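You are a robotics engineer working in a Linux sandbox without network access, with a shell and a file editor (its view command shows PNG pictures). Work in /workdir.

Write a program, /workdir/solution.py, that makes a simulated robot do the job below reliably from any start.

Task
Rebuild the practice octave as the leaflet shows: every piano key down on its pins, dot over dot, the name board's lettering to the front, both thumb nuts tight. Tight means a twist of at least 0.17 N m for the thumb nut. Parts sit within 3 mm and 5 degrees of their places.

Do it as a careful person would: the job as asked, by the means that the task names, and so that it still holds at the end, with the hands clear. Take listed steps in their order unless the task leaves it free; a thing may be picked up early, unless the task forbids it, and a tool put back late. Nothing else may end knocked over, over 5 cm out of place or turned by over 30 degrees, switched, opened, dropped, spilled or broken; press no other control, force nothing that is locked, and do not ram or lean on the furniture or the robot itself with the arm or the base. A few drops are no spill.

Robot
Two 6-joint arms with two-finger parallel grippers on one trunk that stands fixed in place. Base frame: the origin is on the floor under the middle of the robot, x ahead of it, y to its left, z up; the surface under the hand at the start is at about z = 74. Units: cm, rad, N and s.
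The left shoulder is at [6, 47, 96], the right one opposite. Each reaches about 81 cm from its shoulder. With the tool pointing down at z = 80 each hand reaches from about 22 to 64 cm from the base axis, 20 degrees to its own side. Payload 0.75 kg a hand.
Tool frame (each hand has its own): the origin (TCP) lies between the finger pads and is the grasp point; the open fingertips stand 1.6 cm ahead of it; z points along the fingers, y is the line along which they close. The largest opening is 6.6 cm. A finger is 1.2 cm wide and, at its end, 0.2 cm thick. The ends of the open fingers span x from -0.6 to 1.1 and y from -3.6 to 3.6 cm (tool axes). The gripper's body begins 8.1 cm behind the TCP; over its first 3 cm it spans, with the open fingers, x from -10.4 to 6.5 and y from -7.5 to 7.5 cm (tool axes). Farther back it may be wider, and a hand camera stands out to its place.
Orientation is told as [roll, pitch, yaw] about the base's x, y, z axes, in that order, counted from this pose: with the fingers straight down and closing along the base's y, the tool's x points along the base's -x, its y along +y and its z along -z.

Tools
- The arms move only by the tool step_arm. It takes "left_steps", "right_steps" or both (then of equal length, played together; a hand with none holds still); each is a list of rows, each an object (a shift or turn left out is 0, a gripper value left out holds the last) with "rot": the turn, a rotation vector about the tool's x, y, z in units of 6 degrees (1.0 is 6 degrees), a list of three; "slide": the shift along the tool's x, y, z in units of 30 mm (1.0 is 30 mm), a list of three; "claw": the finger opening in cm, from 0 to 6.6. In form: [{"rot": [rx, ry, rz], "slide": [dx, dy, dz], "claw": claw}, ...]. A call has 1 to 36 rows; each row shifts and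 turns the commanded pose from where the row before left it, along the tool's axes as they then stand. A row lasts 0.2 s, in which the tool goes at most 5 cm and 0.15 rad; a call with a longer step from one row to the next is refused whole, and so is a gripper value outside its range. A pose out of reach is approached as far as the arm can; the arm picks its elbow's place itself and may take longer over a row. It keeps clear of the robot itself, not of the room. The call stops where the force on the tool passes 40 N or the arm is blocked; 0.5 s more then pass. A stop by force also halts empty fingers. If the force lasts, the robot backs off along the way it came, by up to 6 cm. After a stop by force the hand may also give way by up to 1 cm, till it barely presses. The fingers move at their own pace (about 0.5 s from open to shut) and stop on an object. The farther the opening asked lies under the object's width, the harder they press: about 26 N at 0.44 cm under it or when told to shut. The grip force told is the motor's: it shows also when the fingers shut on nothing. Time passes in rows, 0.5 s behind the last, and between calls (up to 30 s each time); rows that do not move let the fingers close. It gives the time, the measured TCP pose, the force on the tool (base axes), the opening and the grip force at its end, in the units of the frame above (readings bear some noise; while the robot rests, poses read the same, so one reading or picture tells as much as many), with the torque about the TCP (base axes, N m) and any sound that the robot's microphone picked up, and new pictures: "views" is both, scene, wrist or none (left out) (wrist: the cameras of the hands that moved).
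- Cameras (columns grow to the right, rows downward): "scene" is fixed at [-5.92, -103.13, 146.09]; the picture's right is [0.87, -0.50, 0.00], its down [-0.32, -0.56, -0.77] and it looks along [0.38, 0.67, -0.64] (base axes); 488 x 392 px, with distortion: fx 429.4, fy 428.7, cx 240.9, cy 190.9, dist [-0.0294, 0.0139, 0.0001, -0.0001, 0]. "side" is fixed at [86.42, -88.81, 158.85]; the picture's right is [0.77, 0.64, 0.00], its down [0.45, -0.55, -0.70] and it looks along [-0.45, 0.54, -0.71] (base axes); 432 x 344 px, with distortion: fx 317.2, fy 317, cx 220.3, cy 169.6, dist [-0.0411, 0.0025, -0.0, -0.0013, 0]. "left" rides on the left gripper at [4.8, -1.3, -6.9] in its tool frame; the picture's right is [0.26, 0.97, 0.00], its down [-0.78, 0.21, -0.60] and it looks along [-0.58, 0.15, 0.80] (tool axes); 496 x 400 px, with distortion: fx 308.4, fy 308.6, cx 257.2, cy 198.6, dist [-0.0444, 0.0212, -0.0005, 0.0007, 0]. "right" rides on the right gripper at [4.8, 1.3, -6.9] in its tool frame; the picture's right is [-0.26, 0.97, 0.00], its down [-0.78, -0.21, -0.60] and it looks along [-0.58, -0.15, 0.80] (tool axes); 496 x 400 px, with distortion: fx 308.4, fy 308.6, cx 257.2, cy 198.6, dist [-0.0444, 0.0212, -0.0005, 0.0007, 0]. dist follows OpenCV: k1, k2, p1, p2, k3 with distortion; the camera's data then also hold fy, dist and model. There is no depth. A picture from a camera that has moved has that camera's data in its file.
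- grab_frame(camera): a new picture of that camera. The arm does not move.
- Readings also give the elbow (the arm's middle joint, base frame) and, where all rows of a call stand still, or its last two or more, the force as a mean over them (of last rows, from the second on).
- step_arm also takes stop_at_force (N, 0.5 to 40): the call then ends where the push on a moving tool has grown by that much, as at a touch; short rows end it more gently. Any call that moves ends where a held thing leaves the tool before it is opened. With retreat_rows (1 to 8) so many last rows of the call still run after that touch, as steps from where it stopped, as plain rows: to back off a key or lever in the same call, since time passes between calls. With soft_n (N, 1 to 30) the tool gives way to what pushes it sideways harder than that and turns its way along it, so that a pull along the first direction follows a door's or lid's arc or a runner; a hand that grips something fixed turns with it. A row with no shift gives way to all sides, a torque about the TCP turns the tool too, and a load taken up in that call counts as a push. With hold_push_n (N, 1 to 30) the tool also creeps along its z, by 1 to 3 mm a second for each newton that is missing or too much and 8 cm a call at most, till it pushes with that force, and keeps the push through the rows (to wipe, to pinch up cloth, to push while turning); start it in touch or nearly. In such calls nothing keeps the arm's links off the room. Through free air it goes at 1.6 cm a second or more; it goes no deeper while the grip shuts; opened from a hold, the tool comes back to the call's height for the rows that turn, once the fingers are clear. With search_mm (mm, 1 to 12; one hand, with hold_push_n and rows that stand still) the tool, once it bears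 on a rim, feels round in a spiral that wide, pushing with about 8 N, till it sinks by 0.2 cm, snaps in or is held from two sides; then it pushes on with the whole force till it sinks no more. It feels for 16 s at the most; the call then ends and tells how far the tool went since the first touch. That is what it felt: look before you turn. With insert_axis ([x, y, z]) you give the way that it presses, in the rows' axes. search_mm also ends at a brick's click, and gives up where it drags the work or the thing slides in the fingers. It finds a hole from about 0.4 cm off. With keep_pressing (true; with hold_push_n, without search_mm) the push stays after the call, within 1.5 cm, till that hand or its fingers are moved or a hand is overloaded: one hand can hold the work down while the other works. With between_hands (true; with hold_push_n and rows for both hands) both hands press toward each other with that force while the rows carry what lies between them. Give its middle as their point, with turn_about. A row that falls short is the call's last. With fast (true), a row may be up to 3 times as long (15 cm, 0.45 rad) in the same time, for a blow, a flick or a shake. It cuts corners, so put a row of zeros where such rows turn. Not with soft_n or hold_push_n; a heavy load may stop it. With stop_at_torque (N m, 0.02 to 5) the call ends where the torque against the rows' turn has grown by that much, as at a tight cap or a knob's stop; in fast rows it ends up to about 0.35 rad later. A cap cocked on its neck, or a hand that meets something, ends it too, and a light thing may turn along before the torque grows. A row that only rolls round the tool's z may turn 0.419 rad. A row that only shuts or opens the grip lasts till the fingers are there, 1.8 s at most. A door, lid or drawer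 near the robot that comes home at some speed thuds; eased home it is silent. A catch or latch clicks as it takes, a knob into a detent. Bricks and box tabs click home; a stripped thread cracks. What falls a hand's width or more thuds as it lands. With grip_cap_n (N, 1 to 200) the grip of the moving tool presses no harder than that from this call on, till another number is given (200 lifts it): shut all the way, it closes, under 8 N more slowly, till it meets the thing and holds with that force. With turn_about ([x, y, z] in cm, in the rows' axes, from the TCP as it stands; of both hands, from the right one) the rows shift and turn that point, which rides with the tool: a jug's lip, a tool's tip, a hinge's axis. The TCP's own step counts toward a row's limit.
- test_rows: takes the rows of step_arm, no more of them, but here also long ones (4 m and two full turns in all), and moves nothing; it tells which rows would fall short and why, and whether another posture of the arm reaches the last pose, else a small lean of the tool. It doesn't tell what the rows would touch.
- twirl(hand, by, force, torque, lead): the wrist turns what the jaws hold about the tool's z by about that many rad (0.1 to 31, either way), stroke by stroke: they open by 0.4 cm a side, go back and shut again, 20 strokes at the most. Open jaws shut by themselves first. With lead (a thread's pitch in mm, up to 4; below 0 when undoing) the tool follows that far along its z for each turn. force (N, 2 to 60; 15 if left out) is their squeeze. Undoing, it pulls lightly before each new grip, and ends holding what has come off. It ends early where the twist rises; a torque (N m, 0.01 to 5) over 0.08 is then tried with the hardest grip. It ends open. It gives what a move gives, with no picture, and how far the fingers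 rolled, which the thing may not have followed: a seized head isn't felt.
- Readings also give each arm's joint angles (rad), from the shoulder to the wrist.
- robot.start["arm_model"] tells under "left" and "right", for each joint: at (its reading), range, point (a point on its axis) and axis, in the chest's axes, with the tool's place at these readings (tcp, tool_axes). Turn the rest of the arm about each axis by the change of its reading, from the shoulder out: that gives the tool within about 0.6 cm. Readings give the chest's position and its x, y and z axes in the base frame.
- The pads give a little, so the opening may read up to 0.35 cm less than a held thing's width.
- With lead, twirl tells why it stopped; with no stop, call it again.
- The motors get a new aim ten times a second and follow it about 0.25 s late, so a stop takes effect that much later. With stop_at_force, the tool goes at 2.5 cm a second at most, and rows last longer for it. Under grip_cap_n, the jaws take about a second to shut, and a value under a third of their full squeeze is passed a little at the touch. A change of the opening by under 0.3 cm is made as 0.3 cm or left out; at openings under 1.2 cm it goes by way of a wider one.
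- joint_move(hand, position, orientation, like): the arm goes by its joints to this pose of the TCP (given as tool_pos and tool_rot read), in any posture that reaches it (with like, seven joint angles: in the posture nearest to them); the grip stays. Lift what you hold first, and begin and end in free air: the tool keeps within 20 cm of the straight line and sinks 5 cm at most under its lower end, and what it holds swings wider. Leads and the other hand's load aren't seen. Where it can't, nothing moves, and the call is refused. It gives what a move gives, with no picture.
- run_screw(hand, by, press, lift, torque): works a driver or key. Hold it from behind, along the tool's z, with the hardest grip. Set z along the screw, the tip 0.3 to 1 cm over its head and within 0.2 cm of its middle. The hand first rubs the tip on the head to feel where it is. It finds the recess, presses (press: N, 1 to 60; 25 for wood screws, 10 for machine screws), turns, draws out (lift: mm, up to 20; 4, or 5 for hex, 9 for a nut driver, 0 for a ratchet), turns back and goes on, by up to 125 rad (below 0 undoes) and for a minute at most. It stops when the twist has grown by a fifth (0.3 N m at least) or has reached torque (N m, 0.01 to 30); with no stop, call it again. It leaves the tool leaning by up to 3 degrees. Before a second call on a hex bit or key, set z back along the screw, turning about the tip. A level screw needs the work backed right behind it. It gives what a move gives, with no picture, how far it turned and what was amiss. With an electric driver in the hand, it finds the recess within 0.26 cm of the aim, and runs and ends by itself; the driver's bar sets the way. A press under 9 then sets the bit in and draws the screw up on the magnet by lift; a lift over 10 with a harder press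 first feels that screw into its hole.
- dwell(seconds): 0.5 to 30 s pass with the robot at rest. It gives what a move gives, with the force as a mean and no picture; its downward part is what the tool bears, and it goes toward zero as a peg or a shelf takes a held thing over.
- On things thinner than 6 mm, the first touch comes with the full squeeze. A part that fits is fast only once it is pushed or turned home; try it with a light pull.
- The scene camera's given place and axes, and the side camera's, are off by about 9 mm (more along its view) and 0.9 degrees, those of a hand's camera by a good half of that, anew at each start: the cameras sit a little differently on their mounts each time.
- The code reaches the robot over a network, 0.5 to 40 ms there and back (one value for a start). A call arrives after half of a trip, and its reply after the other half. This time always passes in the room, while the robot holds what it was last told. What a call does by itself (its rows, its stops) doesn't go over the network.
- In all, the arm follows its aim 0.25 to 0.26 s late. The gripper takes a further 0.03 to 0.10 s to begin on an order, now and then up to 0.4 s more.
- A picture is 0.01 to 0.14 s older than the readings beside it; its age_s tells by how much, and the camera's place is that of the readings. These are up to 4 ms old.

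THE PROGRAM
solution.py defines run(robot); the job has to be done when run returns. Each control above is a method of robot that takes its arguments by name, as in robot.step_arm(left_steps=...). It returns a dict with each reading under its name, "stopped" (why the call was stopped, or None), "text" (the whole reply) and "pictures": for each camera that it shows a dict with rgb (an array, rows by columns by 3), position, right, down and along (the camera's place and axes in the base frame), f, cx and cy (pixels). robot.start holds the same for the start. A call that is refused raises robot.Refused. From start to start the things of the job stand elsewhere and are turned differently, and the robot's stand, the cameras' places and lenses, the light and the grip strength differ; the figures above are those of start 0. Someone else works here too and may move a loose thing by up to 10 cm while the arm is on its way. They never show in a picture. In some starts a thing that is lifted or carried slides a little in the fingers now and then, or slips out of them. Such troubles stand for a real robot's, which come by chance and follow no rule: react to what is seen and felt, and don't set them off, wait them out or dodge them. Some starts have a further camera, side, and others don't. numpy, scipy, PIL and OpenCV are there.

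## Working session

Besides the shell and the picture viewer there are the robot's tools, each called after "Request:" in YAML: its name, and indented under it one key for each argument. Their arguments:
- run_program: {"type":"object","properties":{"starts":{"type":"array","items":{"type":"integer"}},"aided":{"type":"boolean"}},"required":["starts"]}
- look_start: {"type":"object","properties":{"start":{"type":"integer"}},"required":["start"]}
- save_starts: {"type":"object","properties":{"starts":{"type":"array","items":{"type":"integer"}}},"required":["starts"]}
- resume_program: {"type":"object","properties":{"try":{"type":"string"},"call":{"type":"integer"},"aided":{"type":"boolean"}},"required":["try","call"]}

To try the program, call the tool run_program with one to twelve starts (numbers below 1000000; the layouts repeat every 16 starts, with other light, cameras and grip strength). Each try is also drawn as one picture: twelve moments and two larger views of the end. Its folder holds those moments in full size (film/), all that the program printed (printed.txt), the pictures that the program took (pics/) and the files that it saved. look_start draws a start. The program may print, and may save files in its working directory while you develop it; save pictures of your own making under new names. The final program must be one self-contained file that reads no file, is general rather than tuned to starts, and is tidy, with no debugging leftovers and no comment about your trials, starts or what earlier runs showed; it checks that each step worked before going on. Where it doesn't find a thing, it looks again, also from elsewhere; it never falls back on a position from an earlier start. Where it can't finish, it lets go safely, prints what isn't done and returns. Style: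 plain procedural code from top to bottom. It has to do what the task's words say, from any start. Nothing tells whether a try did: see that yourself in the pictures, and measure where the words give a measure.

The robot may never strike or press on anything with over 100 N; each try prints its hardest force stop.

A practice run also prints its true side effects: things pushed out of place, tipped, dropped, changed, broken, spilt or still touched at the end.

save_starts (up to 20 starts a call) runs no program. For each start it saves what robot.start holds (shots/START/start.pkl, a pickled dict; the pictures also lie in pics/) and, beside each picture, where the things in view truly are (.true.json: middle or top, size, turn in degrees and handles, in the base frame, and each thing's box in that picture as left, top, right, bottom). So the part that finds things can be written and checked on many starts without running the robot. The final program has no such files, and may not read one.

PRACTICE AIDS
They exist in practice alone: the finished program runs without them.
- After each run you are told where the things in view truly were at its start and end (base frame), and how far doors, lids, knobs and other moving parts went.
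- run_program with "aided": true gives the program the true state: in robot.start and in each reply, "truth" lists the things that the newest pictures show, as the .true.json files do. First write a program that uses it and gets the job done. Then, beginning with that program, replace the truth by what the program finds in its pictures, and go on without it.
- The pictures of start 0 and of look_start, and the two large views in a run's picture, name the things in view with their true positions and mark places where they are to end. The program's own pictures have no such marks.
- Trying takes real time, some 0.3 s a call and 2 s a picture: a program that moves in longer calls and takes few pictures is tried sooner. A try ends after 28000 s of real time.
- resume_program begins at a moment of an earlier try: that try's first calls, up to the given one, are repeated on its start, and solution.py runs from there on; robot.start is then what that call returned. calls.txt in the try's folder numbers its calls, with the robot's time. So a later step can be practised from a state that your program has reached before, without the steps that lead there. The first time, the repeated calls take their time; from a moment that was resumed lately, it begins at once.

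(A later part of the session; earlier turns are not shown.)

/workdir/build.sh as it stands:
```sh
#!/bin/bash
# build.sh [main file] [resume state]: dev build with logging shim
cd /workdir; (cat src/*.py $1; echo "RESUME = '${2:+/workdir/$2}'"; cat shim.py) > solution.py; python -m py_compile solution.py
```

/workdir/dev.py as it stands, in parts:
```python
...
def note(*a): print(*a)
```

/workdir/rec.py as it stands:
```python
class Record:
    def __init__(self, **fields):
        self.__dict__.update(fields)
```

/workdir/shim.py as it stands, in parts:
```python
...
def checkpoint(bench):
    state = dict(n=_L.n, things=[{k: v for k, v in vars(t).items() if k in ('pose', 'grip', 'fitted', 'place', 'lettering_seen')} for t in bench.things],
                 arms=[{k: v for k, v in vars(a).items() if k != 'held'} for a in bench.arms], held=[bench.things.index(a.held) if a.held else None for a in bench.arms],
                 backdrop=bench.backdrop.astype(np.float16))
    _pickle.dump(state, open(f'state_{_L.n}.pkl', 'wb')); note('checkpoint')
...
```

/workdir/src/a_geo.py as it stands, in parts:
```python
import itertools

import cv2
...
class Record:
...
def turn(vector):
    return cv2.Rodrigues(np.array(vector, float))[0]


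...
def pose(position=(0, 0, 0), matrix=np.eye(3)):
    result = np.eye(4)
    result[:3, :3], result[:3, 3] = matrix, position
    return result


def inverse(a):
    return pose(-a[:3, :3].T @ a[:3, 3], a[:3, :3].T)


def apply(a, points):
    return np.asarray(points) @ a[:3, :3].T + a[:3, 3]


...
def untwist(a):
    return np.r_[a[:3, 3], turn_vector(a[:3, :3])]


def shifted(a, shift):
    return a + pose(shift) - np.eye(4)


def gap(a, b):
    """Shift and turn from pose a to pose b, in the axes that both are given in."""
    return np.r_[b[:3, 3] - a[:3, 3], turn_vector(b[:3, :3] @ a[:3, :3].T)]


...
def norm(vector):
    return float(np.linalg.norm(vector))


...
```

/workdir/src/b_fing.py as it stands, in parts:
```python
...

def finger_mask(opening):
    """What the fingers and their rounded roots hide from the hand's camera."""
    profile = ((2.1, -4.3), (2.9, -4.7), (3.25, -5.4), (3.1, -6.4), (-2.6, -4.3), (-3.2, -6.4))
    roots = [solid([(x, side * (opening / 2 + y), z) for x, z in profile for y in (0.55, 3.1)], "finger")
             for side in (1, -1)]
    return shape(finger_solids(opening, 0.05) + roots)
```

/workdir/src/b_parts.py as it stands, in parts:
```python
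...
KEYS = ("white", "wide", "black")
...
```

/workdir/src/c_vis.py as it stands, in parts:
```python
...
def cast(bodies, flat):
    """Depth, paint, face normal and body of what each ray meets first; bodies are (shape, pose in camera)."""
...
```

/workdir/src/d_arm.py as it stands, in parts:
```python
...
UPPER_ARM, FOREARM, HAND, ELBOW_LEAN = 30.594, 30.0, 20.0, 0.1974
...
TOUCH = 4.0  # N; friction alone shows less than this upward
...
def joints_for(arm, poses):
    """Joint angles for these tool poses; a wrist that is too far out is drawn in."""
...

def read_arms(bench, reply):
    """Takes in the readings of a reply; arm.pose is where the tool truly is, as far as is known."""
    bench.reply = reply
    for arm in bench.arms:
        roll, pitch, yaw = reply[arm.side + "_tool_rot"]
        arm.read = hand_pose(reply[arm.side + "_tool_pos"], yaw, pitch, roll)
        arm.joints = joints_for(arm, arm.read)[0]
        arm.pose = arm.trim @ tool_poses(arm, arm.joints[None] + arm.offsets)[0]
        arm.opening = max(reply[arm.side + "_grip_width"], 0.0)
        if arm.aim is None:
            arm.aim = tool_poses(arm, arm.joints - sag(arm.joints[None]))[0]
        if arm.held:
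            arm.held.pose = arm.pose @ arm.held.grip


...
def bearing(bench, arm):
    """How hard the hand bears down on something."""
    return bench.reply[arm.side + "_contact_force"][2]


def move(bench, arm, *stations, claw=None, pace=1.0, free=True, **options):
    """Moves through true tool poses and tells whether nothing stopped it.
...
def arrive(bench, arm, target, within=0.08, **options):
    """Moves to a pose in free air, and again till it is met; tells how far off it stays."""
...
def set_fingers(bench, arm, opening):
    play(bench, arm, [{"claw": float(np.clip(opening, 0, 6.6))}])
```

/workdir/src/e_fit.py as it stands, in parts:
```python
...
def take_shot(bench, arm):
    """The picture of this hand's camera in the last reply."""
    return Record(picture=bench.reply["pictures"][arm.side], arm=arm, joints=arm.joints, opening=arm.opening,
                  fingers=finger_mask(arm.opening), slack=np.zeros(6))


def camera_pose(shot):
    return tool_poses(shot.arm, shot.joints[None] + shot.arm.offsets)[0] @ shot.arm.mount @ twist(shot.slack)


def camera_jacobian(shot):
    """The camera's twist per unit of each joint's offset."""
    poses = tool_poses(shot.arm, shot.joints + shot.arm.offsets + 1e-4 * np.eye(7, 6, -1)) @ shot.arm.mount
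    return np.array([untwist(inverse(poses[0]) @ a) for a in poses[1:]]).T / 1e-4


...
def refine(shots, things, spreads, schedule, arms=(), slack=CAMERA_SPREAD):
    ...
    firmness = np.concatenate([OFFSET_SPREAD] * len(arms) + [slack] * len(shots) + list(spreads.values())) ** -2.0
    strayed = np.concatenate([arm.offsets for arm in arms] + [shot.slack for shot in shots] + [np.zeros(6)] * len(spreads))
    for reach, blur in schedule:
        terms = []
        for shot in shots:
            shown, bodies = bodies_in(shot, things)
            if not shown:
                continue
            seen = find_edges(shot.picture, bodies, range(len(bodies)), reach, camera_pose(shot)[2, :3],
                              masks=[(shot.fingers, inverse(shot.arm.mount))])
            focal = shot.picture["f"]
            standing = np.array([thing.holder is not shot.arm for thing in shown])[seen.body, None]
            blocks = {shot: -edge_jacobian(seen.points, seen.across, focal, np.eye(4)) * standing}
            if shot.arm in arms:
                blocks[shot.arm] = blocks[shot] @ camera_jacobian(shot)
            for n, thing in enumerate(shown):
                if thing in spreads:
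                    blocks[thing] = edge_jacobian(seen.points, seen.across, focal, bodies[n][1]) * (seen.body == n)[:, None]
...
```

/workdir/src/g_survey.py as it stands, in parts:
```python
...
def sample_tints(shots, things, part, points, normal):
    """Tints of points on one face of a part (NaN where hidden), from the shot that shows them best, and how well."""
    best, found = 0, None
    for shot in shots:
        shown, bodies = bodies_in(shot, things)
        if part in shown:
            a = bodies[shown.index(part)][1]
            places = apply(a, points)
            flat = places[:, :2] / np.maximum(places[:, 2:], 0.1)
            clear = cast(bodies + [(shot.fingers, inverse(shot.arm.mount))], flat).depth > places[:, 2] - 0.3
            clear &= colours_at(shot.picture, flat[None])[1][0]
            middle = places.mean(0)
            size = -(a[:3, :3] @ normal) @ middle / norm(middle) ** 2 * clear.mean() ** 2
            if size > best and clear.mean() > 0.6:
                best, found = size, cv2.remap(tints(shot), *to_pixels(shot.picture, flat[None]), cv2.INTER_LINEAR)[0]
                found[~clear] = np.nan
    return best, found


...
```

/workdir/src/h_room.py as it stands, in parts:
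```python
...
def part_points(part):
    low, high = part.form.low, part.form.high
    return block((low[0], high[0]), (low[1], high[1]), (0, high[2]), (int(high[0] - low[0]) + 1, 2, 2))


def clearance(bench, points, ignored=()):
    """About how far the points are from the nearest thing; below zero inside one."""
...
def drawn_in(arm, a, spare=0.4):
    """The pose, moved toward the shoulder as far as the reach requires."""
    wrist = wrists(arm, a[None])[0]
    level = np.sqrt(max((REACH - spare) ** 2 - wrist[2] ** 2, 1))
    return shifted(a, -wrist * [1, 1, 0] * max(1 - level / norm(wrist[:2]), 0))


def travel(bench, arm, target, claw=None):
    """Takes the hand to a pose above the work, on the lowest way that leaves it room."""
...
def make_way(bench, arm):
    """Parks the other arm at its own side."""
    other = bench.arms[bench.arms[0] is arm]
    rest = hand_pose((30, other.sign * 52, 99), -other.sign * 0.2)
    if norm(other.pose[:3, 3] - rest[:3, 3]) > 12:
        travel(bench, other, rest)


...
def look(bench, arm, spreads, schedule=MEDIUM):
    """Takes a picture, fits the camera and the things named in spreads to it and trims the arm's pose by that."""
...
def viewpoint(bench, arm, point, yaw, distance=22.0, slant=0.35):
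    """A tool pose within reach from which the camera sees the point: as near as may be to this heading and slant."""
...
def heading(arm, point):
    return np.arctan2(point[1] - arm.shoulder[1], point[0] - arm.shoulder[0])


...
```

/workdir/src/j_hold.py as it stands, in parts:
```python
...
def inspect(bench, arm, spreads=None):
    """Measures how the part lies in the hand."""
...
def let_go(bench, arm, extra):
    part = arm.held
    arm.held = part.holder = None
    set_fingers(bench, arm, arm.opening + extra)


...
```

```bash
cd /workdir; cat src/h_room.py src/j_hold.py src/k_fit.py main.py shim.py
```

```text
# ---------------------------------------------------------------- room for the hands

LEAFLET_LEAN = 0.25


def lattice(first, second, counts):
    """Points that fill the solid between two rectangles, each given as (xs, ys, z)."""
    u, v, w = (share.ravel() for share in np.meshgrid(*(np.linspace(0, 1, count) for count in counts)))
    ends = [np.c_[xs[0] + u * (xs[1] - xs[0]), ys[0] + v * (ys[1] - ys[0]), np.full(len(u), z)] for xs, ys, z in (first, second)]
    return ends[0] + w[:, None] * (ends[1] - ends[0])


def block(xs, ys, zs, counts):
    return lattice((xs, ys, zs[0]), (xs, ys, zs[1]), counts)


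FINGER_POINTS = np.vstack([lattice(((-0.2, 0.8), (0, 0.16), 1.63), ((-1.35, 1.43), (0.32, 1.6), -1.55), (5, 2, 8)),
                           lattice(((-1.5, 1.5), (0.36, 1.8), -2.0), ((-2.5, 2.1), (0.6, 3.0), -4.4), (5, 3, 4)),
                           block((-3.2, 3.25), (0.55, 3.1), (-5.2, -7.5), (5, 2, 2))])
BODY_POINTS = np.vstack([block((-2.5, 2.5), (-7.5, 7.5), (-8, -11), (3, 9, 2)), block((-10.4, -4), (-2.2, 2.2), (-8, -12), (4, 3, 2)),
                         block((3, 6.5), (-2.6, 2.6), (-6, -9), (3, 3, 2)), block((-3, 3), (-3, 3), (-13, -22), (2, 2, 4))])


def hand_points(opening):
    finger = FINGER_POINTS + Y * opening / 2
    return np.vstack([finger, finger * [1, -1, 1], BODY_POINTS])


def part_points(part):
    low, high = part.form.low, part.form.high
    return block((low[0], high[0]), (low[1], high[1]), (0, high[2]), (int(high[0] - low[0]) + 1, 2, 2))


def clearance(bench, points, ignored=()):
    """About how far the points are from the nearest thing; below zero inside one."""
    least = 3.0
    for thing in bench.things:
        if thing.pose is not None and thing.holder is None and thing not in ignored:
            own = apply(inverse(thing.pose), points)
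            own = own[((own > thing.form.low - least) & (own < thing.form.high + least)).all(1)]
            if len(own):
                corners = thing.form.corners
                close = ((corners.max(1) > own.min(0) - least) & (corners.min(1) < own.max(0) + least)).all(1)
                planes = thing.form.planes[close]
                least = (planes[..., :3] @ own.T + planes[..., 3:]).max(1).min(initial=least)
    rows = (points[:, 0] - LEAFLET_LEAN * (points[:, 2] - TABLE) - MAP_XS[0]) / CELL
    columns = (points[:, 1] - MAP_YS[0]) / CELL
    cells = np.clip(np.c_[rows, columns].astype(int), 0, np.array(bench.backdrop.shape) - 1)
    return min(least, bench.backdrop[cells[:, 0], cells[:, 1]].min() - 0.5)


def find_backdrop(shots):
    """Distance of each map cell from the large things that stand behind the parts, such as the leaflet."""
    hidden = (make_maps(shots, [(TABLE, "table")])[0] < 0.45) & (MAP_XS > 57)[:, None]
    large = cv2.morphologyEx(hidden.astype(np.uint8), cv2.MORPH_OPEN, np.ones((35, 35)))
    return cv2.distanceTransform(1 - large, cv2.DIST_L2, 5) * CELL


def path_clearance(bench, arm, poses, opening):
    """The least room that the hand and what it holds have in these poses."""
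    points = hand_points(opening)
    if arm.held:
        points = np.vstack([points, apply(arm.held.grip, part_points(arm.held))])
    return min(clearance(bench, apply(a, points)) for a in poses)


def drawn_in(arm, a, spare=0.4):
    """The pose, moved toward the shoulder as far as the reach requires."""
    wrist = wrists(arm, a[None])[0]
    level = np.sqrt(max((REACH - spare) ** 2 - wrist[2] ** 2, 1))
    return shifted(a, -wrist * [1, 1, 0] * max(1 - level / norm(wrist[:2]), 0))


def travel(bench, arm, target, claw=None):
    """Takes the hand to a pose above the work, on the lowest way that leaves it room."""
    arm.trim = np.eye(4)
    read_arms(bench, bench.reply)
    start, best = arm.pose, (-np.inf, None)
    opening = arm.opening if claw is None else max(claw, arm.opening)
    wanted = min(1.2, 0.9 * path_clearance(bench, arm, [start, target], opening))
    hub = arm.shoulder + [28, -arm.sign * 18, 0]
    for height, by_hub in ((0, False), (84, False), (87, False), (90, False), (94, False), (92, True), (100, True)):
        ends = [drawn_in(arm, shifted(a, Z * max(height - a[2, 3], 0))) for a in (start, target)]
        middle = route(arm, ends)
        middle = [pose((*hub[:2], height), middle[len(middle) // 2][:3, :3])] * by_hub
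        stations = [ends[0]] * int(height > start[2, 3]) + middle + [ends[1]] * int(height > target[2, 3]) + [target]
        path = route(arm, [start, *stations], 0.5)
        if spare_reach(arm, path).min() > -0.6:
            best = max(best, (path_clearance(bench, arm, path, opening), stations), key=lambda item: item[0])
            if best[0] >= wanted:
                break
    if best[0] < min(wanted, 0.2):
        raise Setback("no free way for the hand")
    if not move(bench, arm, *best[1], claw=claw):
        raise Setback("the hand met something on its way")


def make_way(bench, arm):
    """Parks the other arm at its own side."""
    other = bench.arms[bench.arms[0] is arm]
    rest = hand_pose((30, other.sign * 52, 99), -other.sign * 0.2)
    if norm(other.pose[:3, 3] - rest[:3, 3]) > 12:
        travel(bench, other, rest)


def snap(bench, arm):
    play(bench, arm, [{}], views="wrist")
    return take_shot(bench, arm)


def look(bench, arm, spreads, schedule=MEDIUM):
    """Takes a picture, fits the camera and the things named in spreads to it and trims the arm's pose by that."""
    shot = snap(bench, arm)
    untrimmed = camera_pose(shot)
    matches = refine([shot], bench.things, spreads, schedule)
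    arm.trim = camera_pose(shot) @ inverse(untrimmed)
    read_arms(bench, bench.reply)
    bench.shot = shot
    return matches


def viewpoint(bench, arm, point, yaw, distance=22.0, slant=0.35):
    """A tool pose within reach from which the camera sees the point: as near as may be to this heading and slant."""
    sight = arm.mount[:3, :3] @ np.array([0, -0.17, 1]) / np.hypot(0.17, 1)
    choices = []
    for turned, tilt, farther in itertools.product((0, 0.4, -0.4, 0.8, -0.8, 1.3, -1.3), (0, 0.2, 0.4, 0.6), (0, 5, 10, 16)):
        a = hand_pose((0, 0, 0), yaw + turned, 0.45 - slant - tilt)
        a[:3, 3] = point - a[:3, :3] @ (arm.mount[:3, 3] + sight * (distance + farther))
        choices.append((abs(turned) + 2 * tilt + farther / 12, a))
    for cost, a in sorted(choices, key=lambda choice: choice[0]):
        if spare_reach(arm, a)[0] > 0.5 and a[2, 3] > 82 and path_clearance(bench, arm, [a], 6.6) > 2:
            return a
    return None


def view(bench, arm, point, yaw, **wishes):
    """A list with one shot of the point, or with none where it cannot be seen."""
    a = viewpoint(bench, arm, point, yaw, **wishes)
    if a is None:
        return []
    make_way(bench, arm)
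    travel(bench, arm, a, claw=None if arm.held else 6.6)
    return [snap(bench, arm)]


def heading(arm, point):
    return np.arctan2(point[1] - arm.shoulder[1], point[0] - arm.shoulder[0])


def nearest_arm(bench, point):
    return min(bench.arms, key=lambda arm: norm(point - arm.shoulder))


# ---------------------------------------------------------------- taking, carrying and setting down

TIP = 1.63  # of the fingers, ahead of the TCP
IN_HAND = np.array([0.25, 0.04, 0.15, 0.006, 0.025, 0.006])


def make_hold(part, along, yaw, pitch, roll):
    """tool is the tool's pose in the part's frame; at yaw 0 the hand's camera is on the side of the part's front."""
    top = 1.8 if part.kind in KEYS else part.form.high[2]
    depth = part.depth - 0.4 * abs(np.sin(pitch))
    tool = hand_pose((0, 0, top - depth), 0, pitch, roll) @ pose((-0.3 * (part.kind != "nut"), 0, -TIP))
    suits = along in part.grips and roll == 0 and not (part.kind in KEYS and yaw) and not (part.kind == "nut" and abs(pitch) > 0.1)
    return Record(tool=flat_pose(along, part.tail, 0, yaw) @ tool, pitch=pitch, roll=roll, suits=suits,
                  cost=0.3 * (along != part.grips[0]) + 2 * abs(pitch) + 8 * abs(roll))


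def holds(part):
    """The ways to hold a part, the best first; some suit its fitting too."""
    yaws = np.arange(12) * np.pi / 6 if part.kind == "nut" else (0, np.pi)
    pitches = (0, -0.1, 0.15, -0.2, 0.3, -0.3, -0.45, 0.45, -0.6, -0.75, -0.9)
    rolls = (0, 0.15, -0.15, 0.3, -0.3, 0.45, -0.45, 0.6, -0.6)
    found = itertools.product(part.grips + part.spare_grips, yaws, pitches, rolls[:1 if part.kind == "nut" else None])
    return sorted((make_hold(part, *way) for way in found), key=lambda hold: hold.cost)


def has_room(bench, arm, part, a, hold, play_room, rise):
    """Whether the hand can come down on the part in the pose a and go up again."""
    tool = a @ hold.tool
    if spare_reach(arm, [tool, shifted(tool, Z * rise)]).min() < 0.15:
        return False
    points = apply(tool, hand_points(part.width + play_room))
    if points[-len(BODY_POINTS):, 2].min() < TABLE + 1.2 or points[:, 2].min() < TABLE + 0.15:
        return False
    return (clearance(bench, points, [part]) > 0.1 and clearance(bench, points[-len(BODY_POINTS):], [part]) > 0.9
            and clearance(bench, points - tool[:3, 2] * 2.5, [part]) > 0.1)


def places_for(bench, part):
    turns = {"strip": (0, np.pi), "rail": (0, np.pi), "nut": np.arange(12) * np.pi / 6}.get(part.kind, (0,))
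    return [bench.frame.pose @ part.place @ flat_pose(0, 0, 0, yaw) for yaw in turns]


def free_spots(bench, part):
    """Poses on the table and on the shelf where the part could be set down, and what each costs."""
    taken_cells = np.ones((len(MAP_XS), len(MAP_YS)), np.uint8)
    for thing in bench.things:
        if thing.pose is not None and thing is not part and thing.holder is None:
            cells = (footprint(thing.form, thing.pose)[:, 0] - (MAP_XS[0], MAP_YS[0])) / CELL
            cv2.fillConvexPoly(taken_cells, cells[:, ::-1].astype(np.int32), 0)
    room = np.minimum(cv2.distanceTransform(taken_cells, cv2.DIST_L2, 5) * CELL, bench.backdrop)
    yaws = np.arange(12) * np.pi / 6
    spots = np.array([flat_pose(x, y, TABLE, yaw) for x in range(24, 54, 3) for y in range(-60, 42, 3) for yaw in yaws])
    spine = spots[:, None, :2, 3] + spots[:, None, :2, 0] * np.linspace(part.form.low[0], part.form.high[0], 11)[:, None]
    cells = ((spine - (MAP_XS[0], MAP_YS[0])) / CELL).astype(int)
    least = room[cells[..., 0], cells[..., 1]].min(1)
    shelf = [flat_pose(SHELF_EDGE - 5 - abs(np.cos(yaw)) * part.form.high[0], 0, SHELF, yaw) for yaw in yaws[[2, 3, 4, 8, 9, 10]]]
    shelf_cost = 0.3 if part.kind in KEYS else 4.0
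    return np.vstack([spots[least > 3.5], shelf]), np.r_[1.2 / least[least > 3.5].clip(0, 8), [shelf_cost] * len(shelf)]


def relay_plan(bench, part, picks, fits):
    """The cheapest way to set the part down so that it can be taken anew for its fitting."""
    spots, costs = free_spots(bench, part)
    distances = [np.linalg.norm(spots[:, :2, 3] - a[:2, 3], axis=1) for a in (part.pose, fits[0].place)]
    costs = costs + 0.005 * sum(distances) + 0.05 * (1 - spots[:, :2, 0] @ part.pose[:2, 0])
    reached = {way: spare_reach(way.arm, shifted(spots @ way.hold.tool, Z * 3)) > 1.0 for way in picks + fits}
    options = [(pick.hold.cost + fit.cost + costs[n], n, pick, fit) for pick in picks for fit in fits
               for n in np.flatnonzero(reached[pick] & reached[fit])]
    tested = {}
    for cost, n, pick, fit in sorted(options, key=lambda option: option[0]):
        for way in (pick, fit):
            if (way, n) not in tested:
                tested[way, n] = has_room(bench, way.arm, part, spots[n], way.hold, 1.2, 3)
        if tested[pick, n] and tested[fit, n]:
            return Record(arm=pick.arm, hold=pick.hold, cost=cost + 1.0, place=None, relay=spots[n])
    return None


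def make_plan(bench, part):
    """The cheapest arm and hold to take the part with, and where to bring it: to its place or first to a relay."""
    ways, lowest = holds(part), Z * (part.entry if part.kind == "strip" else part.drop)
    fits = [Record(arm=arm, hold=hold, cost=hold.cost + abs(hold.pitch), place=place, relay=None)
            for hold in ways if hold.suits for arm in bench.arms for place in places_for(bench, part)[:2 - (part.kind == "nut")]
            if has_room(bench, arm, part, shifted(place, lowest), hold, 0.4, part.entry)]
    for play_room in (0.9, 0.45):
        def can_take(arm, hold):
            return has_room(bench, arm, part, part.pose, hold, play_room, 2)

        direct = next((fit for fit in fits if can_take(fit.arm, fit.hold)), None)
        if not fits or (direct and direct.cost < 1.3):
            return direct
        picks = [Record(arm=arm, hold=hold) for arm in bench.arms
                 for hold in itertools.islice((hold for hold in ways if can_take(arm, hold)), 5)]
        plans = [plan for plan in (direct, relay_plan(bench, part, picks, fits[:10])) if plan]
        if plans:
            return min(plans, key=lambda plan: plan.cost)
    return None


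def neighbours(bench, part):
    """Spreads for the loose parts round a part."""
    return {thing: lying(thing.pose, 0.15, 0.01) for thing in near(bench, part, 12) if thing in bench.parts and not thing.fitted}


def sight(bench, arm, part):
    """Makes sure that a loose part lies where it is thought to."""
    before = part.pose
    match = look(bench, arm, {**neighbours(bench, part), part: lying(part.pose, 0.4, 0.03)})[part]
    note("sight", part.name, arm.side, match.overall, match.share, match.count, gap(before, part.pose), bench.shot.slack)
    if not match.good:
        part.pose, part.last_seen = None, before
        raise Setback("the part is not where it was")


def take(bench, arm, part, hold):
    """Looks at the part from close by, grips it and lifts it a little."""
    make_way(bench, arm)
    travel(bench, arm, drawn_in(arm, part.pose @ hold.tool @ pose(-Z * 7)), claw=6.6)
    sight(bench, arm, part)
    opening = part.width + next((extra for extra in (1.6, 1.2) if has_room(bench, arm, part, part.pose, hold, extra + 0.4, 0)), 0.8)
    arrive(bench, arm, drawn_in(arm, part.pose @ hold.tool @ pose(-Z * (part.depth + 0.9)), 0.1), 0.2, claw=opening)
    sight(bench, arm, part)
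    tool = part.pose @ hold.tool
    arrive(bench, arm, tool, 0.16, pace=0.3)
    set_fingers(bench, arm, 0)
    note("gripped", arm.opening, gap(tool, arm.pose))
    if not part.width - 0.45 < arm.opening < part.width + 0.3:
        set_fingers(bench, arm, opening)
        raise Setback("the grip missed")
    grip, planned = inverse(arm.pose) @ part.pose, inverse(hold.tool)
    arm.held, part.holder, part.grip = part, arm, squared(grip, planned[1, 3])
    move(bench, arm, shifted(arm.pose, Z * 1.5), drawn_in(arm, shifted(arm.pose, Z * 5)), pace=0.5)
    inspect(bench, arm)


def squared(grip, offset):
    """The pose of a part in the hand once the pads have turned its sides flat against them."""
    side = Y * np.sign(grip[1, 1])
    if abs(grip[1, 1]) > 0.8:
        grip = pose(grip[:3, 3], turn(np.cross(grip[:3, 1], side)) @ grip[:3, :3])
    return shifted(grip, Y * (offset - grip[1, 3]))


def inspect(bench, arm, spreads=None):
    """Measures how the part lies in the hand."""
    part = arm.held
    if arm.opening < part.width - 0.5:
        arm.held = part.holder = part.pose = None
        raise Setback("the part slipped out of the hand")
    before = part.grip
    matches = look(bench, arm, {**(spreads or {}), part: IN_HAND})
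    note("inspect", matches[part].overall, matches[part].share, matches[part].count, matches[bench.frame].overall, matches[bench.frame].count, untwist(inverse(before) @ part.grip), bench.shot.slack)
    return matches


def let_go(bench, arm, extra):
    part = arm.held
    arm.held = part.holder = None
    set_fingers(bench, arm, arm.opening + extra)


def set_down(bench, arm, spot):
    part = arm.held
    travel(bench, arm, shifted(spot, Z * 3) @ inverse(part.grip))
    inspect(bench, arm)
    arrive(bench, arm, shifted(spot, Z * 0.7) @ inverse(part.grip), 0.2)
    move(bench, arm, spot @ inverse(part.grip), pace=0.2, free=False)
    note("set down", gap(spot, part.pose), bearing(bench, arm))
    let_go(bench, arm, 1.2)
    part.pose = flat_pose(*part.pose[:2, 3], spot[2, 3], yaw_of(part.pose))
    move(bench, arm, drawn_in(arm, arm.pose @ pose(-Z * 5)), pace=0.6)


# ---------------------------------------------------------------- fitting the parts

LOOSE = np.array([0.2, 0.2, 0.5, 0.02, 0.04, 0.02])


def sidestep(bench, part):
    """A shift that keeps the part off its neighbours till it is down by its pins."""
    y = part.place[1, 3]
    shifts = {"cheek": (-0.8, 0.05 * y, 0), "strip": (-0.8, 0, 0), "white": (0, -0.04 * y, 0), "wide": (0, -0.04 * y, 0)}
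    return bench.frame.pose[:3, :3] @ shifts.get(part.kind, (0, 0, 0))


def fit(bench, arm, part, place):
    def over(height, aside=0):
        return shifted(place, Z * height + aside) @ inverse(part.grip)

    aside = sidestep(bench, part)
    travel(bench, arm, drawn_in(arm, over(part.clear + 0.4, aside)))
    inspect(bench, arm)
    if part.clear > part.entry + 1:
        arrive(bench, arm, drawn_in(arm, over(part.clear, aside)), 0.25)
        arrive(bench, arm, drawn_in(arm, over(part.entry + 0.1, aside), 0.1), 0.25, pace=0.5)
        inspect(bench, arm)
    for attempt in range(5):
        arrive(bench, arm, over(part.entry), 0.12)
        inspect(bench, arm)
        if max(np.abs(gap(shifted(place, Z * part.entry), part.pose)) * [1, 1, 0.4, 12, 12, 12]) > 0.1:
            arrive(bench, arm, over(part.entry), 0.1)
        note("hover", gap(place, part.pose), bearing(bench, arm))
        for height in sorted({max(part.entry - 1.0, part.drop), part.drop}, reverse=True):
            move(bench, arm, over(height), pace=0.12, free=False)
            note("down", gap(place, part.pose), bench.reply[arm.side + "_contact_force"])
            if bearing(bench, arm) > TOUCH:
                break
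        inspect(bench, arm)
        error = gap(place, part.pose)
        note("threaded", error, bench.reply[arm.side + "_contact_force"])
        if error[2] < part.drop + 0.45 and norm(error[3:5]) < 0.04:
            break
    if part.kind == "nut":
        checkpoint(bench)
        for _ in range(4):
            read_arms(bench, bench.robot.twirl(hand=arm.side, by=31, force=15, torque=0.25, lead=1.0))
            note(gap(place, part.pose))
            if "twist" in bench.reply["text"]:
                break
        arm.aim = arm.read
    let_go(bench, arm, 0.4)
    move(bench, arm, drawn_in(arm, shifted(arm.pose, Z * 6)), pace=0.5)
    set_fingers(bench, arm, 6.6)
    for along, turned in ((-0.6, 0), (0.3, 0.6)):
        point = apply(place, (along * part.form.high[0], 0, 1.5))
        a = viewpoint(bench, arm, point, heading(arm, point) * turned, distance=19, slant=0.7)
        if a is not None and (part.kind not in KEYS or turned == 0):
            part.pose = place
            travel(bench, arm, a)
            match = look(bench, arm, {part: LOOSE})[part]
            note("checked", match.overall, match.share, match.count, gap(place, part.pose))
    part.pose = place
    part.fitted = True


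def run(robot):
    bench = set_up(robot)
    survey(bench)
    note([p.name for p in bench.parts if p.pose is None], [a.offsets for a in bench.arms], bench.frame.pose[:2, 3])
    for part in bench.parts:
        for attempt in range(4):
            if part.fitted or part.pose is None: break
            checkpoint(bench)
            plan = make_plan(bench, part)
            if plan is None:
                note(part.name, "no plan")
                break
            note("==", part.name, plan.arm.side, plan.cost, plan.relay is not None)
            try:
                take(bench, plan.arm, part, plan.hold)
            except Setback as e:
                note("setback", e)
                if part.pose is None: return
                continue
            if plan.relay is not None:
                set_down(bench, plan.arm, plan.relay)
            else:
                fit(bench, plan.arm, part, plan.place)
    for a in bench.arms: make_way(bench, a)


import pickle as _pickle, traceback as _tb, time as _time, os as _os, sys as _sys
_sys.path.insert(0, '/workdir')
from rec import Record
np.set_printoptions(precision=3, suppress=True, linewidth=200)
_notes = open('notes.txt', 'w'); _L = None
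def note(*a):
    print(f'[{_L.n} t={_L.t:.0f}]', *[round(float(x), 2) if isinstance(x, (float, np.floating)) else x for x in a], file=_notes, flush=True)
class _Log:
    def __init__(s, robot):
        s.r = robot; s.start = robot.start; s.Refused = robot.Refused; s.log = []; s.tag = ''; s.n = 0; s.t = 0; s.looks = []; s.out = open('log.pk', 'wb')
        _pickle.dump(robot.start, s.out)
    def __getattr__(s, name):
        f = getattr(s.r, name)
        def g(**k):
            t = _time.time(); r = f(**k); s.t = r.get('time_s', s.t); s.n += 1
            _pickle.dump(dict(n=s.n, name=name, args=k, r={**r, 'pictures': {}}, tag=s.tag, real=(t, _time.time())), s.out); s.out.flush()
            extra = [l for l in r['text'].split('\n') if not l.startswith(('left_', 'right_', 'chest', 'time_s', 'left joints', 'right joints', 'truth'))]
            if extra: note('   !', *extra)
            return r
        return g
def _thing(t): return dict(pose=t.pose, grip=getattr(t, 'grip', None), held=t.holder.side if t.holder else None, fitted=t.fitted, place=t.place)
def _keep(bench, shot, before, spreads):
    d = dict(vars(shot)); d['arm'] = {k: v for k, v in vars(shot.arm).items() if k != 'held'}; d.pop('fingers')
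    p = dict(d['picture']); p['rgb'] = cv2.imencode('.jpg', p['rgb'], [cv2.IMWRITE_JPEG_QUALITY, 97, cv2.IMWRITE_JPEG_SAMPLING_FACTOR, cv2.IMWRITE_JPEG_SAMPLING_FACTOR_444])[1]; d['picture'] = p
    with open('looks.pk', 'ab') as f:
        _pickle.dump(dict(n=_L.n, shot=d, before=before, spreads={bench.things.index(t): v for t, v in spreads.items() if t in bench.things},
                          things=[_thing(t) for t in bench.things], truth=bench.reply.get('truth')), f)
_look, _snap, _inside = look, snap, []
def look(bench, arm, spreads, *a, **k):
    before = [(t.pose, getattr(t, 'grip', None)) for t in bench.things]
    _inside.append(1)
    try: m = _look(bench, arm, spreads, *a, **k)
    finally: _inside.pop()
    _keep(bench, bench.shot, before, spreads)
    return m
def snap(bench, arm):
    shot = _snap(bench, arm)
    if not _inside: _keep(bench, shot, [(t.pose, getattr(t, 'grip', None)) for t in bench.things], {})
    return shot
def checkpoint(bench):
    state = dict(n=_L.n, things=[{k: v for k, v in vars(t).items() if k in ('pose', 'grip', 'fitted', 'place', 'lettering_seen')} for t in bench.things],
                 arms=[{k: v for k, v in vars(a).items() if k != 'held'} for a in bench.arms], held=[bench.things.index(a.held) if a.held else None for a in bench.arms],
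                 backdrop=bench.backdrop.astype(np.float16))
    _pickle.dump(state, open(f'state_{_L.n}.pkl', 'wb')); note('checkpoint')
if RESUME:
    def set_up(robot):
        state = _pickle.load(open(RESUME, 'rb')); _L.n = state['n']
        bench = Record(robot=robot, arms=[Record(**a, held=None) for a in state['arms']], parts=make_parts(), frame=make_part("frame", "fixed", frame_solids()),
                       platform=make_platform(), backdrop=state['backdrop'].astype(float))
        bench.things = [bench.frame, bench.platform, *bench.parts]
        for t, d in zip(bench.things, state['things']):
            if t.kind not in ('black', 'cheek', 'nut') or norm(d['place'][:3, 3] - t.place[:3, 3]) < 1: d.pop('place')
            vars(t).update(d)
        for a, n in zip(bench.arms, state['held']):
            if n is not None: a.held = bench.things[n]; a.held.holder = a
        read_arms(bench, robot.start)
        return bench
    def survey(bench): pass
_run = run
def run(robot):
    global _L
    _L = _Log(robot)
    try: _run(_L)
    except Exception: _tb.print_exc(); note(_tb.format_exc())
    note('cpu', _time.process_time())
```

View /workdir/start0/pics/000_scene.png

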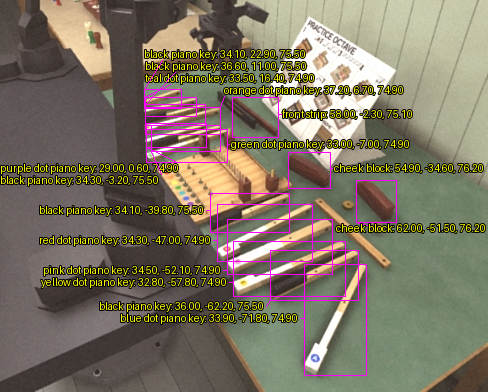

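```bash
cd /workdir; ls runs; ls runs/013_start11 runs/014_start11 | head -80; tail -40 runs/014_start11/notes.txt; cat lk.py dev.py lg.py calls.py tp.sh t_plan.py
```

```text
002_start0
003_start0
004_start0
005_start0
006_start0
007_start0
007_start1
007_start2
007_start3
007_start4
007_start5
007_start6
007_start7
008_start10
008_start11
008_start12
008_start13
008_start14
008_start15
008_start8
008_start9
009_start3
011_start3
012_start11
012_start9
013_start11
013_start7
014_start11
runs/013_start11:
calls.txt
film
film.png
log.pk
looks.pk
notes.txt
pics
printed.txt
solution.py
state_102.pkl
state_125.pkl
state_149.pkl
state_164.pkl
state_188.pkl
state_211.pkl
state_236.pkl
state_259.pkl
state_280.pkl
state_298.pkl
state_319.pkl
state_334.pkl
state_355.pkl
state_376.pkl
state_38.pkl
state_396.pkl
state_423.pkl
state_449.pkl
state_479.pkl
state_63.pkl
state_78.pkl

runs/014_start11:
calls.txt
film
film.png
log.pk
looks.pk
notes.txt
pics
printed.txt
solution.py
state_479.pkl
state_493.pkl
[479 t=0] [] [array([-0.01 , -0.003,  0.001,  0.035,  0.018,  0.039]), array([ 0.017, -0.004,  0.005, -0.029,  0.04 ,  0.088])] [ 26.109 -19.945]
[479 t=0] checkpoint
[479 t=0] == name board left 1.5 True
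[481 t=817] sight name board left 0.71 0.61 155.0 [ 0.118  0.192 -0.    -0.    -0.     0.001] [ 0.029  0.036 -0.108 -0.     0.001  0.001]
[483 t=820] sight name board left 0.41 0.38 201.0 [ 0.113  0.039  0.    -0.     0.     0.004] [ 0.017 -0.001  0.002 -0.    -0.001 -0.001]
[485 t=822] gripped 0.88 [-0.069  0.183  0.073  0.003  0.004  0.   ]
[487 t=825] inspect 0.6 0.0 146.0 0.0 0.0 [-0.     0.014 -0.034 -0.005  0.003 -0.001] [0. 0. 0. 0. 0. 0.]
[489 t=834] inspect 0.5 0.0 80.0 0.51 58.0 [-0.     0.017 -0.022  0.003  0.004 -0.   ] [-0.095 -0.02  -0.113  0.003  0.     0.002]
[491 t=837] set down [ 0.019 -0.028 -0.033 -0.001 -0.002 -0.001] -0.4
[493 t=839] checkpoint
[493 t=839] == name board right 0.0 False
[496 t=849] sight name board right 0.0 0.0 0.0 [ 0.105  0.087  0.     0.     0.    -0.   ] [-0.157  0.028 -0.034 -0.002 -0.002  0.001]
[496 t=849] setback the part is not where it was
[496 t=849] cpu 2.23
# lk.py RUN START "indices" scale cols [plain] : overlays of the logged looks -> tmp/a.png
from dev import *
from lg import looks
def rebuild(lk,before=False):
    shot=Record(**lk['shot']); shot.arm=Record(**lk['shot']['arm']); shot.fingers=finger_mask(shot.opening)
    things=[make_part('frame','fixed',frame_solids()),make_platform(),*make_parts()]
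    for t,d,b in zip(things,lk['things'],lk['before']):
        t.pose,t.grip,t.fitted=d['pose'],d['grip'],d['fitted']
        if before: t.pose,t.grip=b
        t.holder=shot.arm if d['held']==shot.arm.side else None
    return shot,things
if __name__=='__main__':
    K=looks(sys.argv[1],sys.argv[2]); ims=[]
    ns=[k['n'] for k in K]
    for n in eval(sys.argv[3]):
        k=K[ns.index(n)] if n in ns else K[int(np.argmin(np.abs(np.array(ns)-n)))]
        shot,things=rebuild(k); sc=float(sys.argv[4])
        im=cv2.resize(bgr(shot.picture),None,fx=2,fy=2,interpolation=cv2.INTER_CUBIC) if len(sys.argv)>6 else shot_overlay(shot,things,2)
        cv2.putText(im,str(k['n']),(5,35),0,1.2,(0,255,255),2); ims.append(im)
    mont(ims,'/workdir/tmp/a.png',sc/2,int(sys.argv[5]))
import sys,os,pickle,glob,time
import __main__
for f in sorted(glob.glob('/workdir/src/*.py')): exec(compile(open(f).read(),f,'exec'))
from show import mont
from lg import load,bgr,survey_log
np.set_printoptions(precision=3,suppress=True,linewidth=170)
def campose(p): 
    return pose(p['position'],Rotation.from_matrix(np.array([p['right'],p['down'],p['along']]).T).as_matrix())
def overlay(pic,bodies,sought=None,scale=2,rot=True,masks=(),spacing=2.5,crop=None,up=np.array([0,0,-1.])):
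    im=cv2.resize(bgr(pic,False),None,fx=scale,fy=scale,interpolation=cv2.INTER_CUBIC)
    s=find_edges(pic,bodies,range(len(bodies)) if sought is None else sought,3,up,spacing,masks)
    if len(s.flat):
        r,w=assign(s,np.zeros(len(s.flat)),1.0)
        c,rr=to_pixels(pic,s.flat)
        for a,b,ww in zip(c,rr,w): cv2.circle(im,(int((a+.5)*scale*16-8),int((b+.5)*scale*16-8)),10,(255,255,0) if ww>0.4 else (255,0,255),-1,cv2.LINE_AA,4)
    if crop: im=im[crop[1]*scale:crop[3]*scale,crop[0]*scale:crop[2]*scale]
    return cv2.rotate(im,cv2.ROTATE_180) if rot else im
Record.__module__='dev'

def shot_overlay(shot,things,scale=2,**k):
    shown,bodies=bodies_in(shot,things)
    if not shown: return cv2.resize(bgr(shot.picture),None,fx=scale,fy=scale)
    return overlay(shot.picture,bodies,scale=scale,masks=[(shot.fingers,inverse(shot.arm.mount))],up=camera_pose(shot)[2,:3],**k)
def note(*a): print(*a)
import pickle, glob, cv2, numpy as np
def load(n,s=None):
    d=glob.glob(f'/workdir/runs/{int(n):03d}_*'+('' if s is None else f'start{s}'))[0]
    return pickle.load(open(d+'/log.pkl','rb'))
def survey_log(s): return load(7 if s<8 else 8,s)
def bgr(p,rot=True):
    i=p['rgb'][...,::-1].copy()
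    return cv2.rotate(i,cv2.ROTATE_180) if rot else i
def stream(path):
    out=[]
    with open(path,'rb') as f:
        while True:
            try: out.append(pickle.load(f))
            except EOFError: return out
def rundir(n,s=None): return glob.glob(f'/workdir/runs/{int(n):03d}_*'+('' if s in (None,'-') else f'start{s}'))[0]
def calls(n,s=None):
    x=stream(rundir(n,s)+'/log.pk'); return x[0],x[1:]
def looks(n,s=None):
    K=stream(rundir(n,s)+'/looks.pk')
    for k in K: k['shot']['picture']['rgb']=cv2.imdecode(k['shot']['picture']['rgb'],1)
    return K
import sys; from lg import *
np.set_printoptions(precision=3,suppress=True,linewidth=200)
s,L=calls(sys.argv[1],sys.argv[2])
for e in L:
    n=e['n']
    if not int(sys.argv[3])<=n<=int(sys.argv[4]): continue
    r=e['r']; side=[k for k in ('left','right') if k+'_steps' in e['args'] or e['args'].get('hand')==k][0]
    rows=e['args'].get(side+'_steps',[]); sl=sum((np.array(x.get('slide',[0,0,0]))*3 for x in rows),np.zeros(3))
    extra=[l for l in r['text'].split('\n') if not l.startswith(('left_','right_','chest','time_s','left joints','right joints'))]
    print(n,e['name'][:5],side[0],len(rows),sl.round(2),r[side+'_tool_pos'],r[side+'_tool_rot'],'F',r[side+'_contact_force'],'M',r[side+'_moment'],r[side+'_grip_width'],*( [r[side+'_joint angles']] if len(sys.argv)>5 else []),*extra)
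OMP_NUM_THREADS=1 python t_plan.py "range(8)" > tmp/p1.txt & OMP_NUM_THREADS=1 python t_plan.py "range(8,16)" > tmp/p2.txt; wait; cat tmp/p1.txt tmp/p2.txt
from dev import *
for st in eval(sys.argv[1]):
    s,bench,shots=pickle.load(open(f'tmp/loc{st}.pkl','rb')); t=time.time()
    bench.backdrop=find_backdrop(shots)
    for a in bench.arms: a.trim=np.eye(4)
    out=[]
    new=make_parts()
    for p,q in zip(bench.parts,new): q.pose=p.pose
    f=bench.frame.pose; bench.frame=make_part('frame','fixed',frame_solids()); bench.frame.pose=f
    bench.parts=new; bench.things=[bench.frame,bench.platform,*new]
    for p in bench.parts:
        if p.pose is None: out.append(p.kind+':-'); continue
        if p.kind=='name' and p.pose[1,0]<0: p.pose=p.pose@flat_pose(0,0,0,np.pi)
        pl=make_plan(bench,p)
        out.append(f'{p.kind[:2]}:'+('NONE' if pl is None else f"{pl.arm.side[0]}{'' if pl.relay is None else '^' if pl.relay[2,3]>80 else '*'}{pl.cost:.1f}"))
        p.pose=bench.frame.pose@p.place; p.fitted=True
    print(st,round(time.time()-t),' '.join(out))
```

```bash
cd /workdir; python - <<'EOF'
import re
def sub(path, old, new, count=1):
    s=open(path).read(); assert old in s, (path, old); open(path,'w').write(s.replace(old,new,count))

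sub('src/d_arm.py','''def read_arms(bench, reply):''','''def other_arm(bench, arm):
    return bench.arms[bench.arms[0] is arm]


def read_arms(bench, reply):''')

sub('src/e_fit.py','''    return Record(picture=bench.reply["pictures"][arm.side], arm=arm, joints=arm.joints, opening=arm.opening,
                  fingers=finger_mask(arm.opening), slack=np.zeros(6))
''','''    other = other_arm(bench, arm)
    return Record(picture=bench.reply["pictures"][arm.side], arm=arm, joints=arm.joints, opening=arm.opening,
                  fingers=finger_mask(arm.opening), other=(other.opening, other.pose), slack=np.zeros(6))
''')
sub('src/e_fit.py','''def camera_jacobian(shot):''','''def masks_in(shot):
    """The fingers of both hands, as shapes and poses in the camera's frame."""
    opening, a = shot.other
    return [(shot.fingers, inverse(shot.arm.mount)), (finger_mask(round(opening, 1)), inverse(camera_pose(shot)) @ a)]


def camera_jacobian(shot):''')
sub('src/e_fit.py','''camera_pose(shot)[2, :3],
                              masks=[(shot.fingers, inverse(shot.arm.mount))])''','''camera_pose(shot)[2, :3], masks=masks_in(shot))''')
sub('src/g_survey.py','''cast(bodies + [(shot.fingers, inverse(shot.arm.mount))], flat)''','''cast(bodies + masks_in(shot), flat)''')
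sub('src/b_fing.py','def finger_mask(','@functools.lru_cache\ndef finger_mask(')
sub('src/a_geo.py','import itertools\n','import functools\nimport itertools\n')

sub('src/h_room.py','''        if thing.pose is not None and thing.holder is None and thing not in ignored:''','''        if thing.pose is not None and thing not in ignored:''')
sub('src/h_room.py','''def path_clearance(bench, arm, poses, opening):
    """The least room that the hand and what it holds have in these poses."""
    points = hand_points(opening)
    if arm.held:
        points = np.vstack([points, apply(arm.held.grip, part_points(arm.held))])
    return min(clearance(bench, apply(a, points)) for a in poses)
''','''def arm_balls(arm, a):
    """Middles and radii of balls that together hold the arm when its tool has the pose a."""
    q = joints_for(arm, a)[0]
    elbow = arm.shoulder + UPPER_ARM * turn(Z * q[0]) @ turn(Y * (q[1] + ELBOW_LEAN)) @ Z
    forearm = np.linspace(elbow, apply(a, -Z * HAND), 7)
    return np.vstack([apply(a, HAND_BALLS[:, :3]), forearm]), np.r_[HAND_BALLS[:, 3], [4.5] * 7]


def arm_gap(bench, arm, poses):
    """How near the arm comes to the other one in these poses."""
    other = other_arm(bench, arm)
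    fixed, radii = arm_balls(other, other.pose)
    return min((np.linalg.norm(arm_balls(arm, a)[0][:, None] - fixed, axis=2) - radii - radii[:, None]).min() for a in poses)


def path_clearance(bench, arm, poses, opening):
    """The least room that the hand and what it holds have in these poses."""
    points = hand_points(opening)
    if arm.held:
        points = np.vstack([points, apply(arm.held.grip, part_points(arm.held))])
    return min(arm_gap(bench, arm, poses) - 1.5, *(clearance(bench, apply(a, points), [arm.held]) for a in poses))
''')
sub('src/h_room.py','''

def hand_points(opening):''','''HAND_BALLS = np.array([(0, 0, -0.5, 2.5), (0, 3.5, -5, 3.5), (0, -3.5, -5, 3.5), (0, 5, -9.5, 3.2), (0, -5, -9.5, 3.2),
                       (-7.5, 0, -10, 3.6), (4, 0, -7.5, 3.2), (0, 0, -11, 4.5), (0, 0, -16, 4.5)])


def hand_points(opening):''')
sub('src/h_room.py','''    other = bench.arms[bench.arms[0] is arm]
''','''    other = other_arm(bench, arm)
''')
sub('dev.py','masks=[(shot.fingers,inverse(shot.arm.mount))],up','masks=masks_in(shot),up')
sub('lk.py','''    things=[make_part''','''    if not hasattr(shot,'other'): shot.other=(6.6,pose((0,0,500)))
    things=[make_part''')
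sub('lk.py','''t.holder=shot.arm if d['held']==shot.arm.side else None''','''t.holder=shot.arm if d['held']==shot.arm.side else (Record() if d['held'] else None)''')
EOF
cat > src/k_fit.py <<'EOF'


# ---------------------------------------------------------------- fitting the parts

LOOSE = np.array([0.2, 0.2, 0.5, 0.02, 0.04, 0.02])
LENGTHWISE = np.array([0.5, 0.03, 0.1, 0.004, 0.02, 0.006])


def sidestep(bench, part):
    """A shift that keeps the part off its neighbours till it is down by its pins."""
    y = part.place[1, 3]
    shifts = {"cheek": (-0.8, 0.05 * y, 0), "strip": (-0.8, 0, 0), "white": (0, -0.04 * y, 0), "wide": (0, -0.04 * y, 0)}
    return bench.frame.pose[:3, :3] @ shifts.get(part.kind, (0, 0, 0))


def call_helper(bench, arm, part):
    """Brings the free hand's camera to where it sees an end of the long part that the arm holds over its place."""
    helper = other_arm(bench, arm)
    point = apply(bench.frame.pose, part.place[:3, 3] + (0, helper.sign * 8, part.entry))
    a = viewpoint(bench, helper, point, -helper.sign * 0.5, distance=20, slant=0.7)
    if a is None:
        return None
    travel(bench, helper, a, claw=6.6)
    return helper


def measure(bench, arm, helper):
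    inspect(bench, arm)
    if helper:
        part = arm.held
        before = part.pose
        matches = look(bench, helper, {part: LENGTHWISE})
        note("helper", matches[part].overall, matches[part].share, matches[part].count, matches[bench.frame].overall, matches[bench.frame].count, untwist(inverse(before) @ part.pose), bench.shot.slack)


def fit(bench, arm, part, place):
    def over(height, aside=0):
        return shifted(place, Z * height + aside) @ inverse(part.grip)

    aside = sidestep(bench, part)
    travel(bench, arm, drawn_in(arm, over(part.clear + 0.4, aside)))
    helper = call_helper(bench, arm, part) if part.kind in ("strip", "name", "rail") else None
    measure(bench, arm, helper)
    if part.clear > part.entry + 1:
        arrive(bench, arm, drawn_in(arm, over(part.clear, aside)), 0.25)
        arrive(bench, arm, drawn_in(arm, over(part.entry + 0.1, aside), 0.1), 0.25, pace=0.5)
        inspect(bench, arm)
    for attempt in range(8):
        arrive(bench, arm, over(part.entry), 0.12)
        measure(bench, arm, helper)
        if max(np.abs(gap(shifted(place, Z * part.entry), part.pose)) * [1, 1, 0.4, 12, 12, 12]) > 0.1:
            arrive(bench, arm, over(part.entry), 0.1)
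        note("hover", gap(place, part.pose), bearing(bench, arm))
        for height in sorted({max(part.entry - 1.0, part.drop), part.drop}, reverse=True):
            move(bench, arm, over(height), pace=0.12, free=False)
            note("down", gap(place, part.pose), bench.reply[arm.side + "_contact_force"])
            if bearing(bench, arm) > TOUCH:
                break
        measure(bench, arm, helper)
        error = gap(place, part.pose)
        note("threaded", error, bench.reply[arm.side + "_contact_force"])
        if error[2] < part.drop + 0.45 and norm(error[3:5]) < 0.04:
            break
    if part.kind == "nut":
        checkpoint(bench)
        for _ in range(4):
            read_arms(bench, bench.robot.twirl(hand=arm.side, by=31, force=15, torque=0.25, lead=1.0))
            note(gap(place, part.pose))
            if "twist" in bench.reply["text"]:
                break
        arm.aim = arm.read
    let_go(bench, arm, 0.4)
    move(bench, arm, drawn_in(arm, shifted(arm.pose, Z * 6)), pace=0.5)
    make_way(bench, arm)
    set_fingers(bench, arm, 6.6)
    for along, turned in ((-0.6, 0), (0.3, 0.6)):
        point = apply(place, (along * part.form.high[0], 0, 1.5))
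        a = viewpoint(bench, arm, point, heading(arm, point) * turned, distance=19, slant=0.7)
        if a is not None and (part.kind not in KEYS or turned == 0):
            part.pose = place
            travel(bench, arm, a)
            match = look(bench, arm, {part: LOOSE})[part]
            note("checked", match.overall, match.share, match.count, gap(place, part.pose))
    part.pose = place
    part.fitted = True
EOF
./build.sh main.py runs/013_start11/state_479.pkl
```

```text
(no output)
```

Request:
resume_program:
  try: "013_start11"
  call: 479

```text
start 11: the program ran to its end; ended at 1476 s after 144 calls; force stops 0; side effects: none; picture: runs/015_start11/film.png
truly, at the start (base frame, cm): red dot piano key middle [39.0, -41.7, 74.9], turned -89.0 degrees; orange dot piano key middle [37.8, 13.5, 74.9], turned -92.0 degrees; yellow dot piano key middle [36.2, -52.4, 74.9], turned -94.0 degrees; green dot piano key middle [38.5, -3.2, 74.9], turned -96.0 degrees; teal dot piano key middle [42.7, 21.4, 74.9], turned 87.0 degrees; blue dot piano key middle [36.3, -64.4, 74.9], turned -96.0 degrees; purple dot piano key middle [35.3, 6.7, 74.9], turned -90.0 degrees; pink dot piano key middle [39.3, -46.1, 74.9], turned -91.0 degrees; black piano key middle [39.4, 17.2, 75.5], turned -90.0 degrees; black piano key middle [37.4, 3.1, 75.5], turned -90.0 degrees; black piano key middle [49.2, -36.2, 75.5], turned -92.0 degrees; black piano key middle [33.4, -58.3, 75.5], turned -97.0 degrees; black piano key middle [38.0, 27.8, 75.5], turned -90.0 degrees; cheek block middle [58.3, -8.3, 76.2], turned -171.0 degrees; cheek block middle [62.4, -30.8, 76.2], turned -100.0 degrees; front strip middle [42.3, 33.9, 75.1], turned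 -174.0 degrees
truly, at the end (base frame, cm): red dot piano key middle [39.3, -12.2, 77.8], turned -90.0 degrees; orange dot piano key middle [39.2, -14.5, 77.8], turned -89.0 degrees; yellow dot piano key middle [39.3, -16.8, 77.8], turned -89.0 degrees; green dot piano key middle [39.4, -19.2, 77.8], turned -89.0 degrees; teal dot piano key middle [39.4, -21.5, 77.8], turned -89.0 degrees; blue dot piano key middle [39.3, -23.9, 77.8], turned -89.0 degrees; purple dot piano key middle [39.4, -26.2, 77.8], turned -89.0 degrees; pink dot piano key middle [39.4, -28.6, 77.8], turned -89.0 degrees; black piano key middle [41.7, -20.0, 78.4], turned -89.0 degrees; black piano key middle [41.6, -22.7, 78.4], turned -89.0 degrees; black piano key middle [41.8, -25.4, 78.4], turned -89.0 degrees; black piano key middle [41.6, -13.0, 78.4], turned -89.0 degrees; black piano key middle [41.6, -15.9, 78.4], turned -89.0 degrees; cheek block middle [32.1, -9.7, 77.9], turned -89.0 degrees; cheek block middle [32.4, -31.2, 77.9], turned -89.0 degrees; front strip middle [25.5, -20.6, 76.8], turned -89.0 degrees
```

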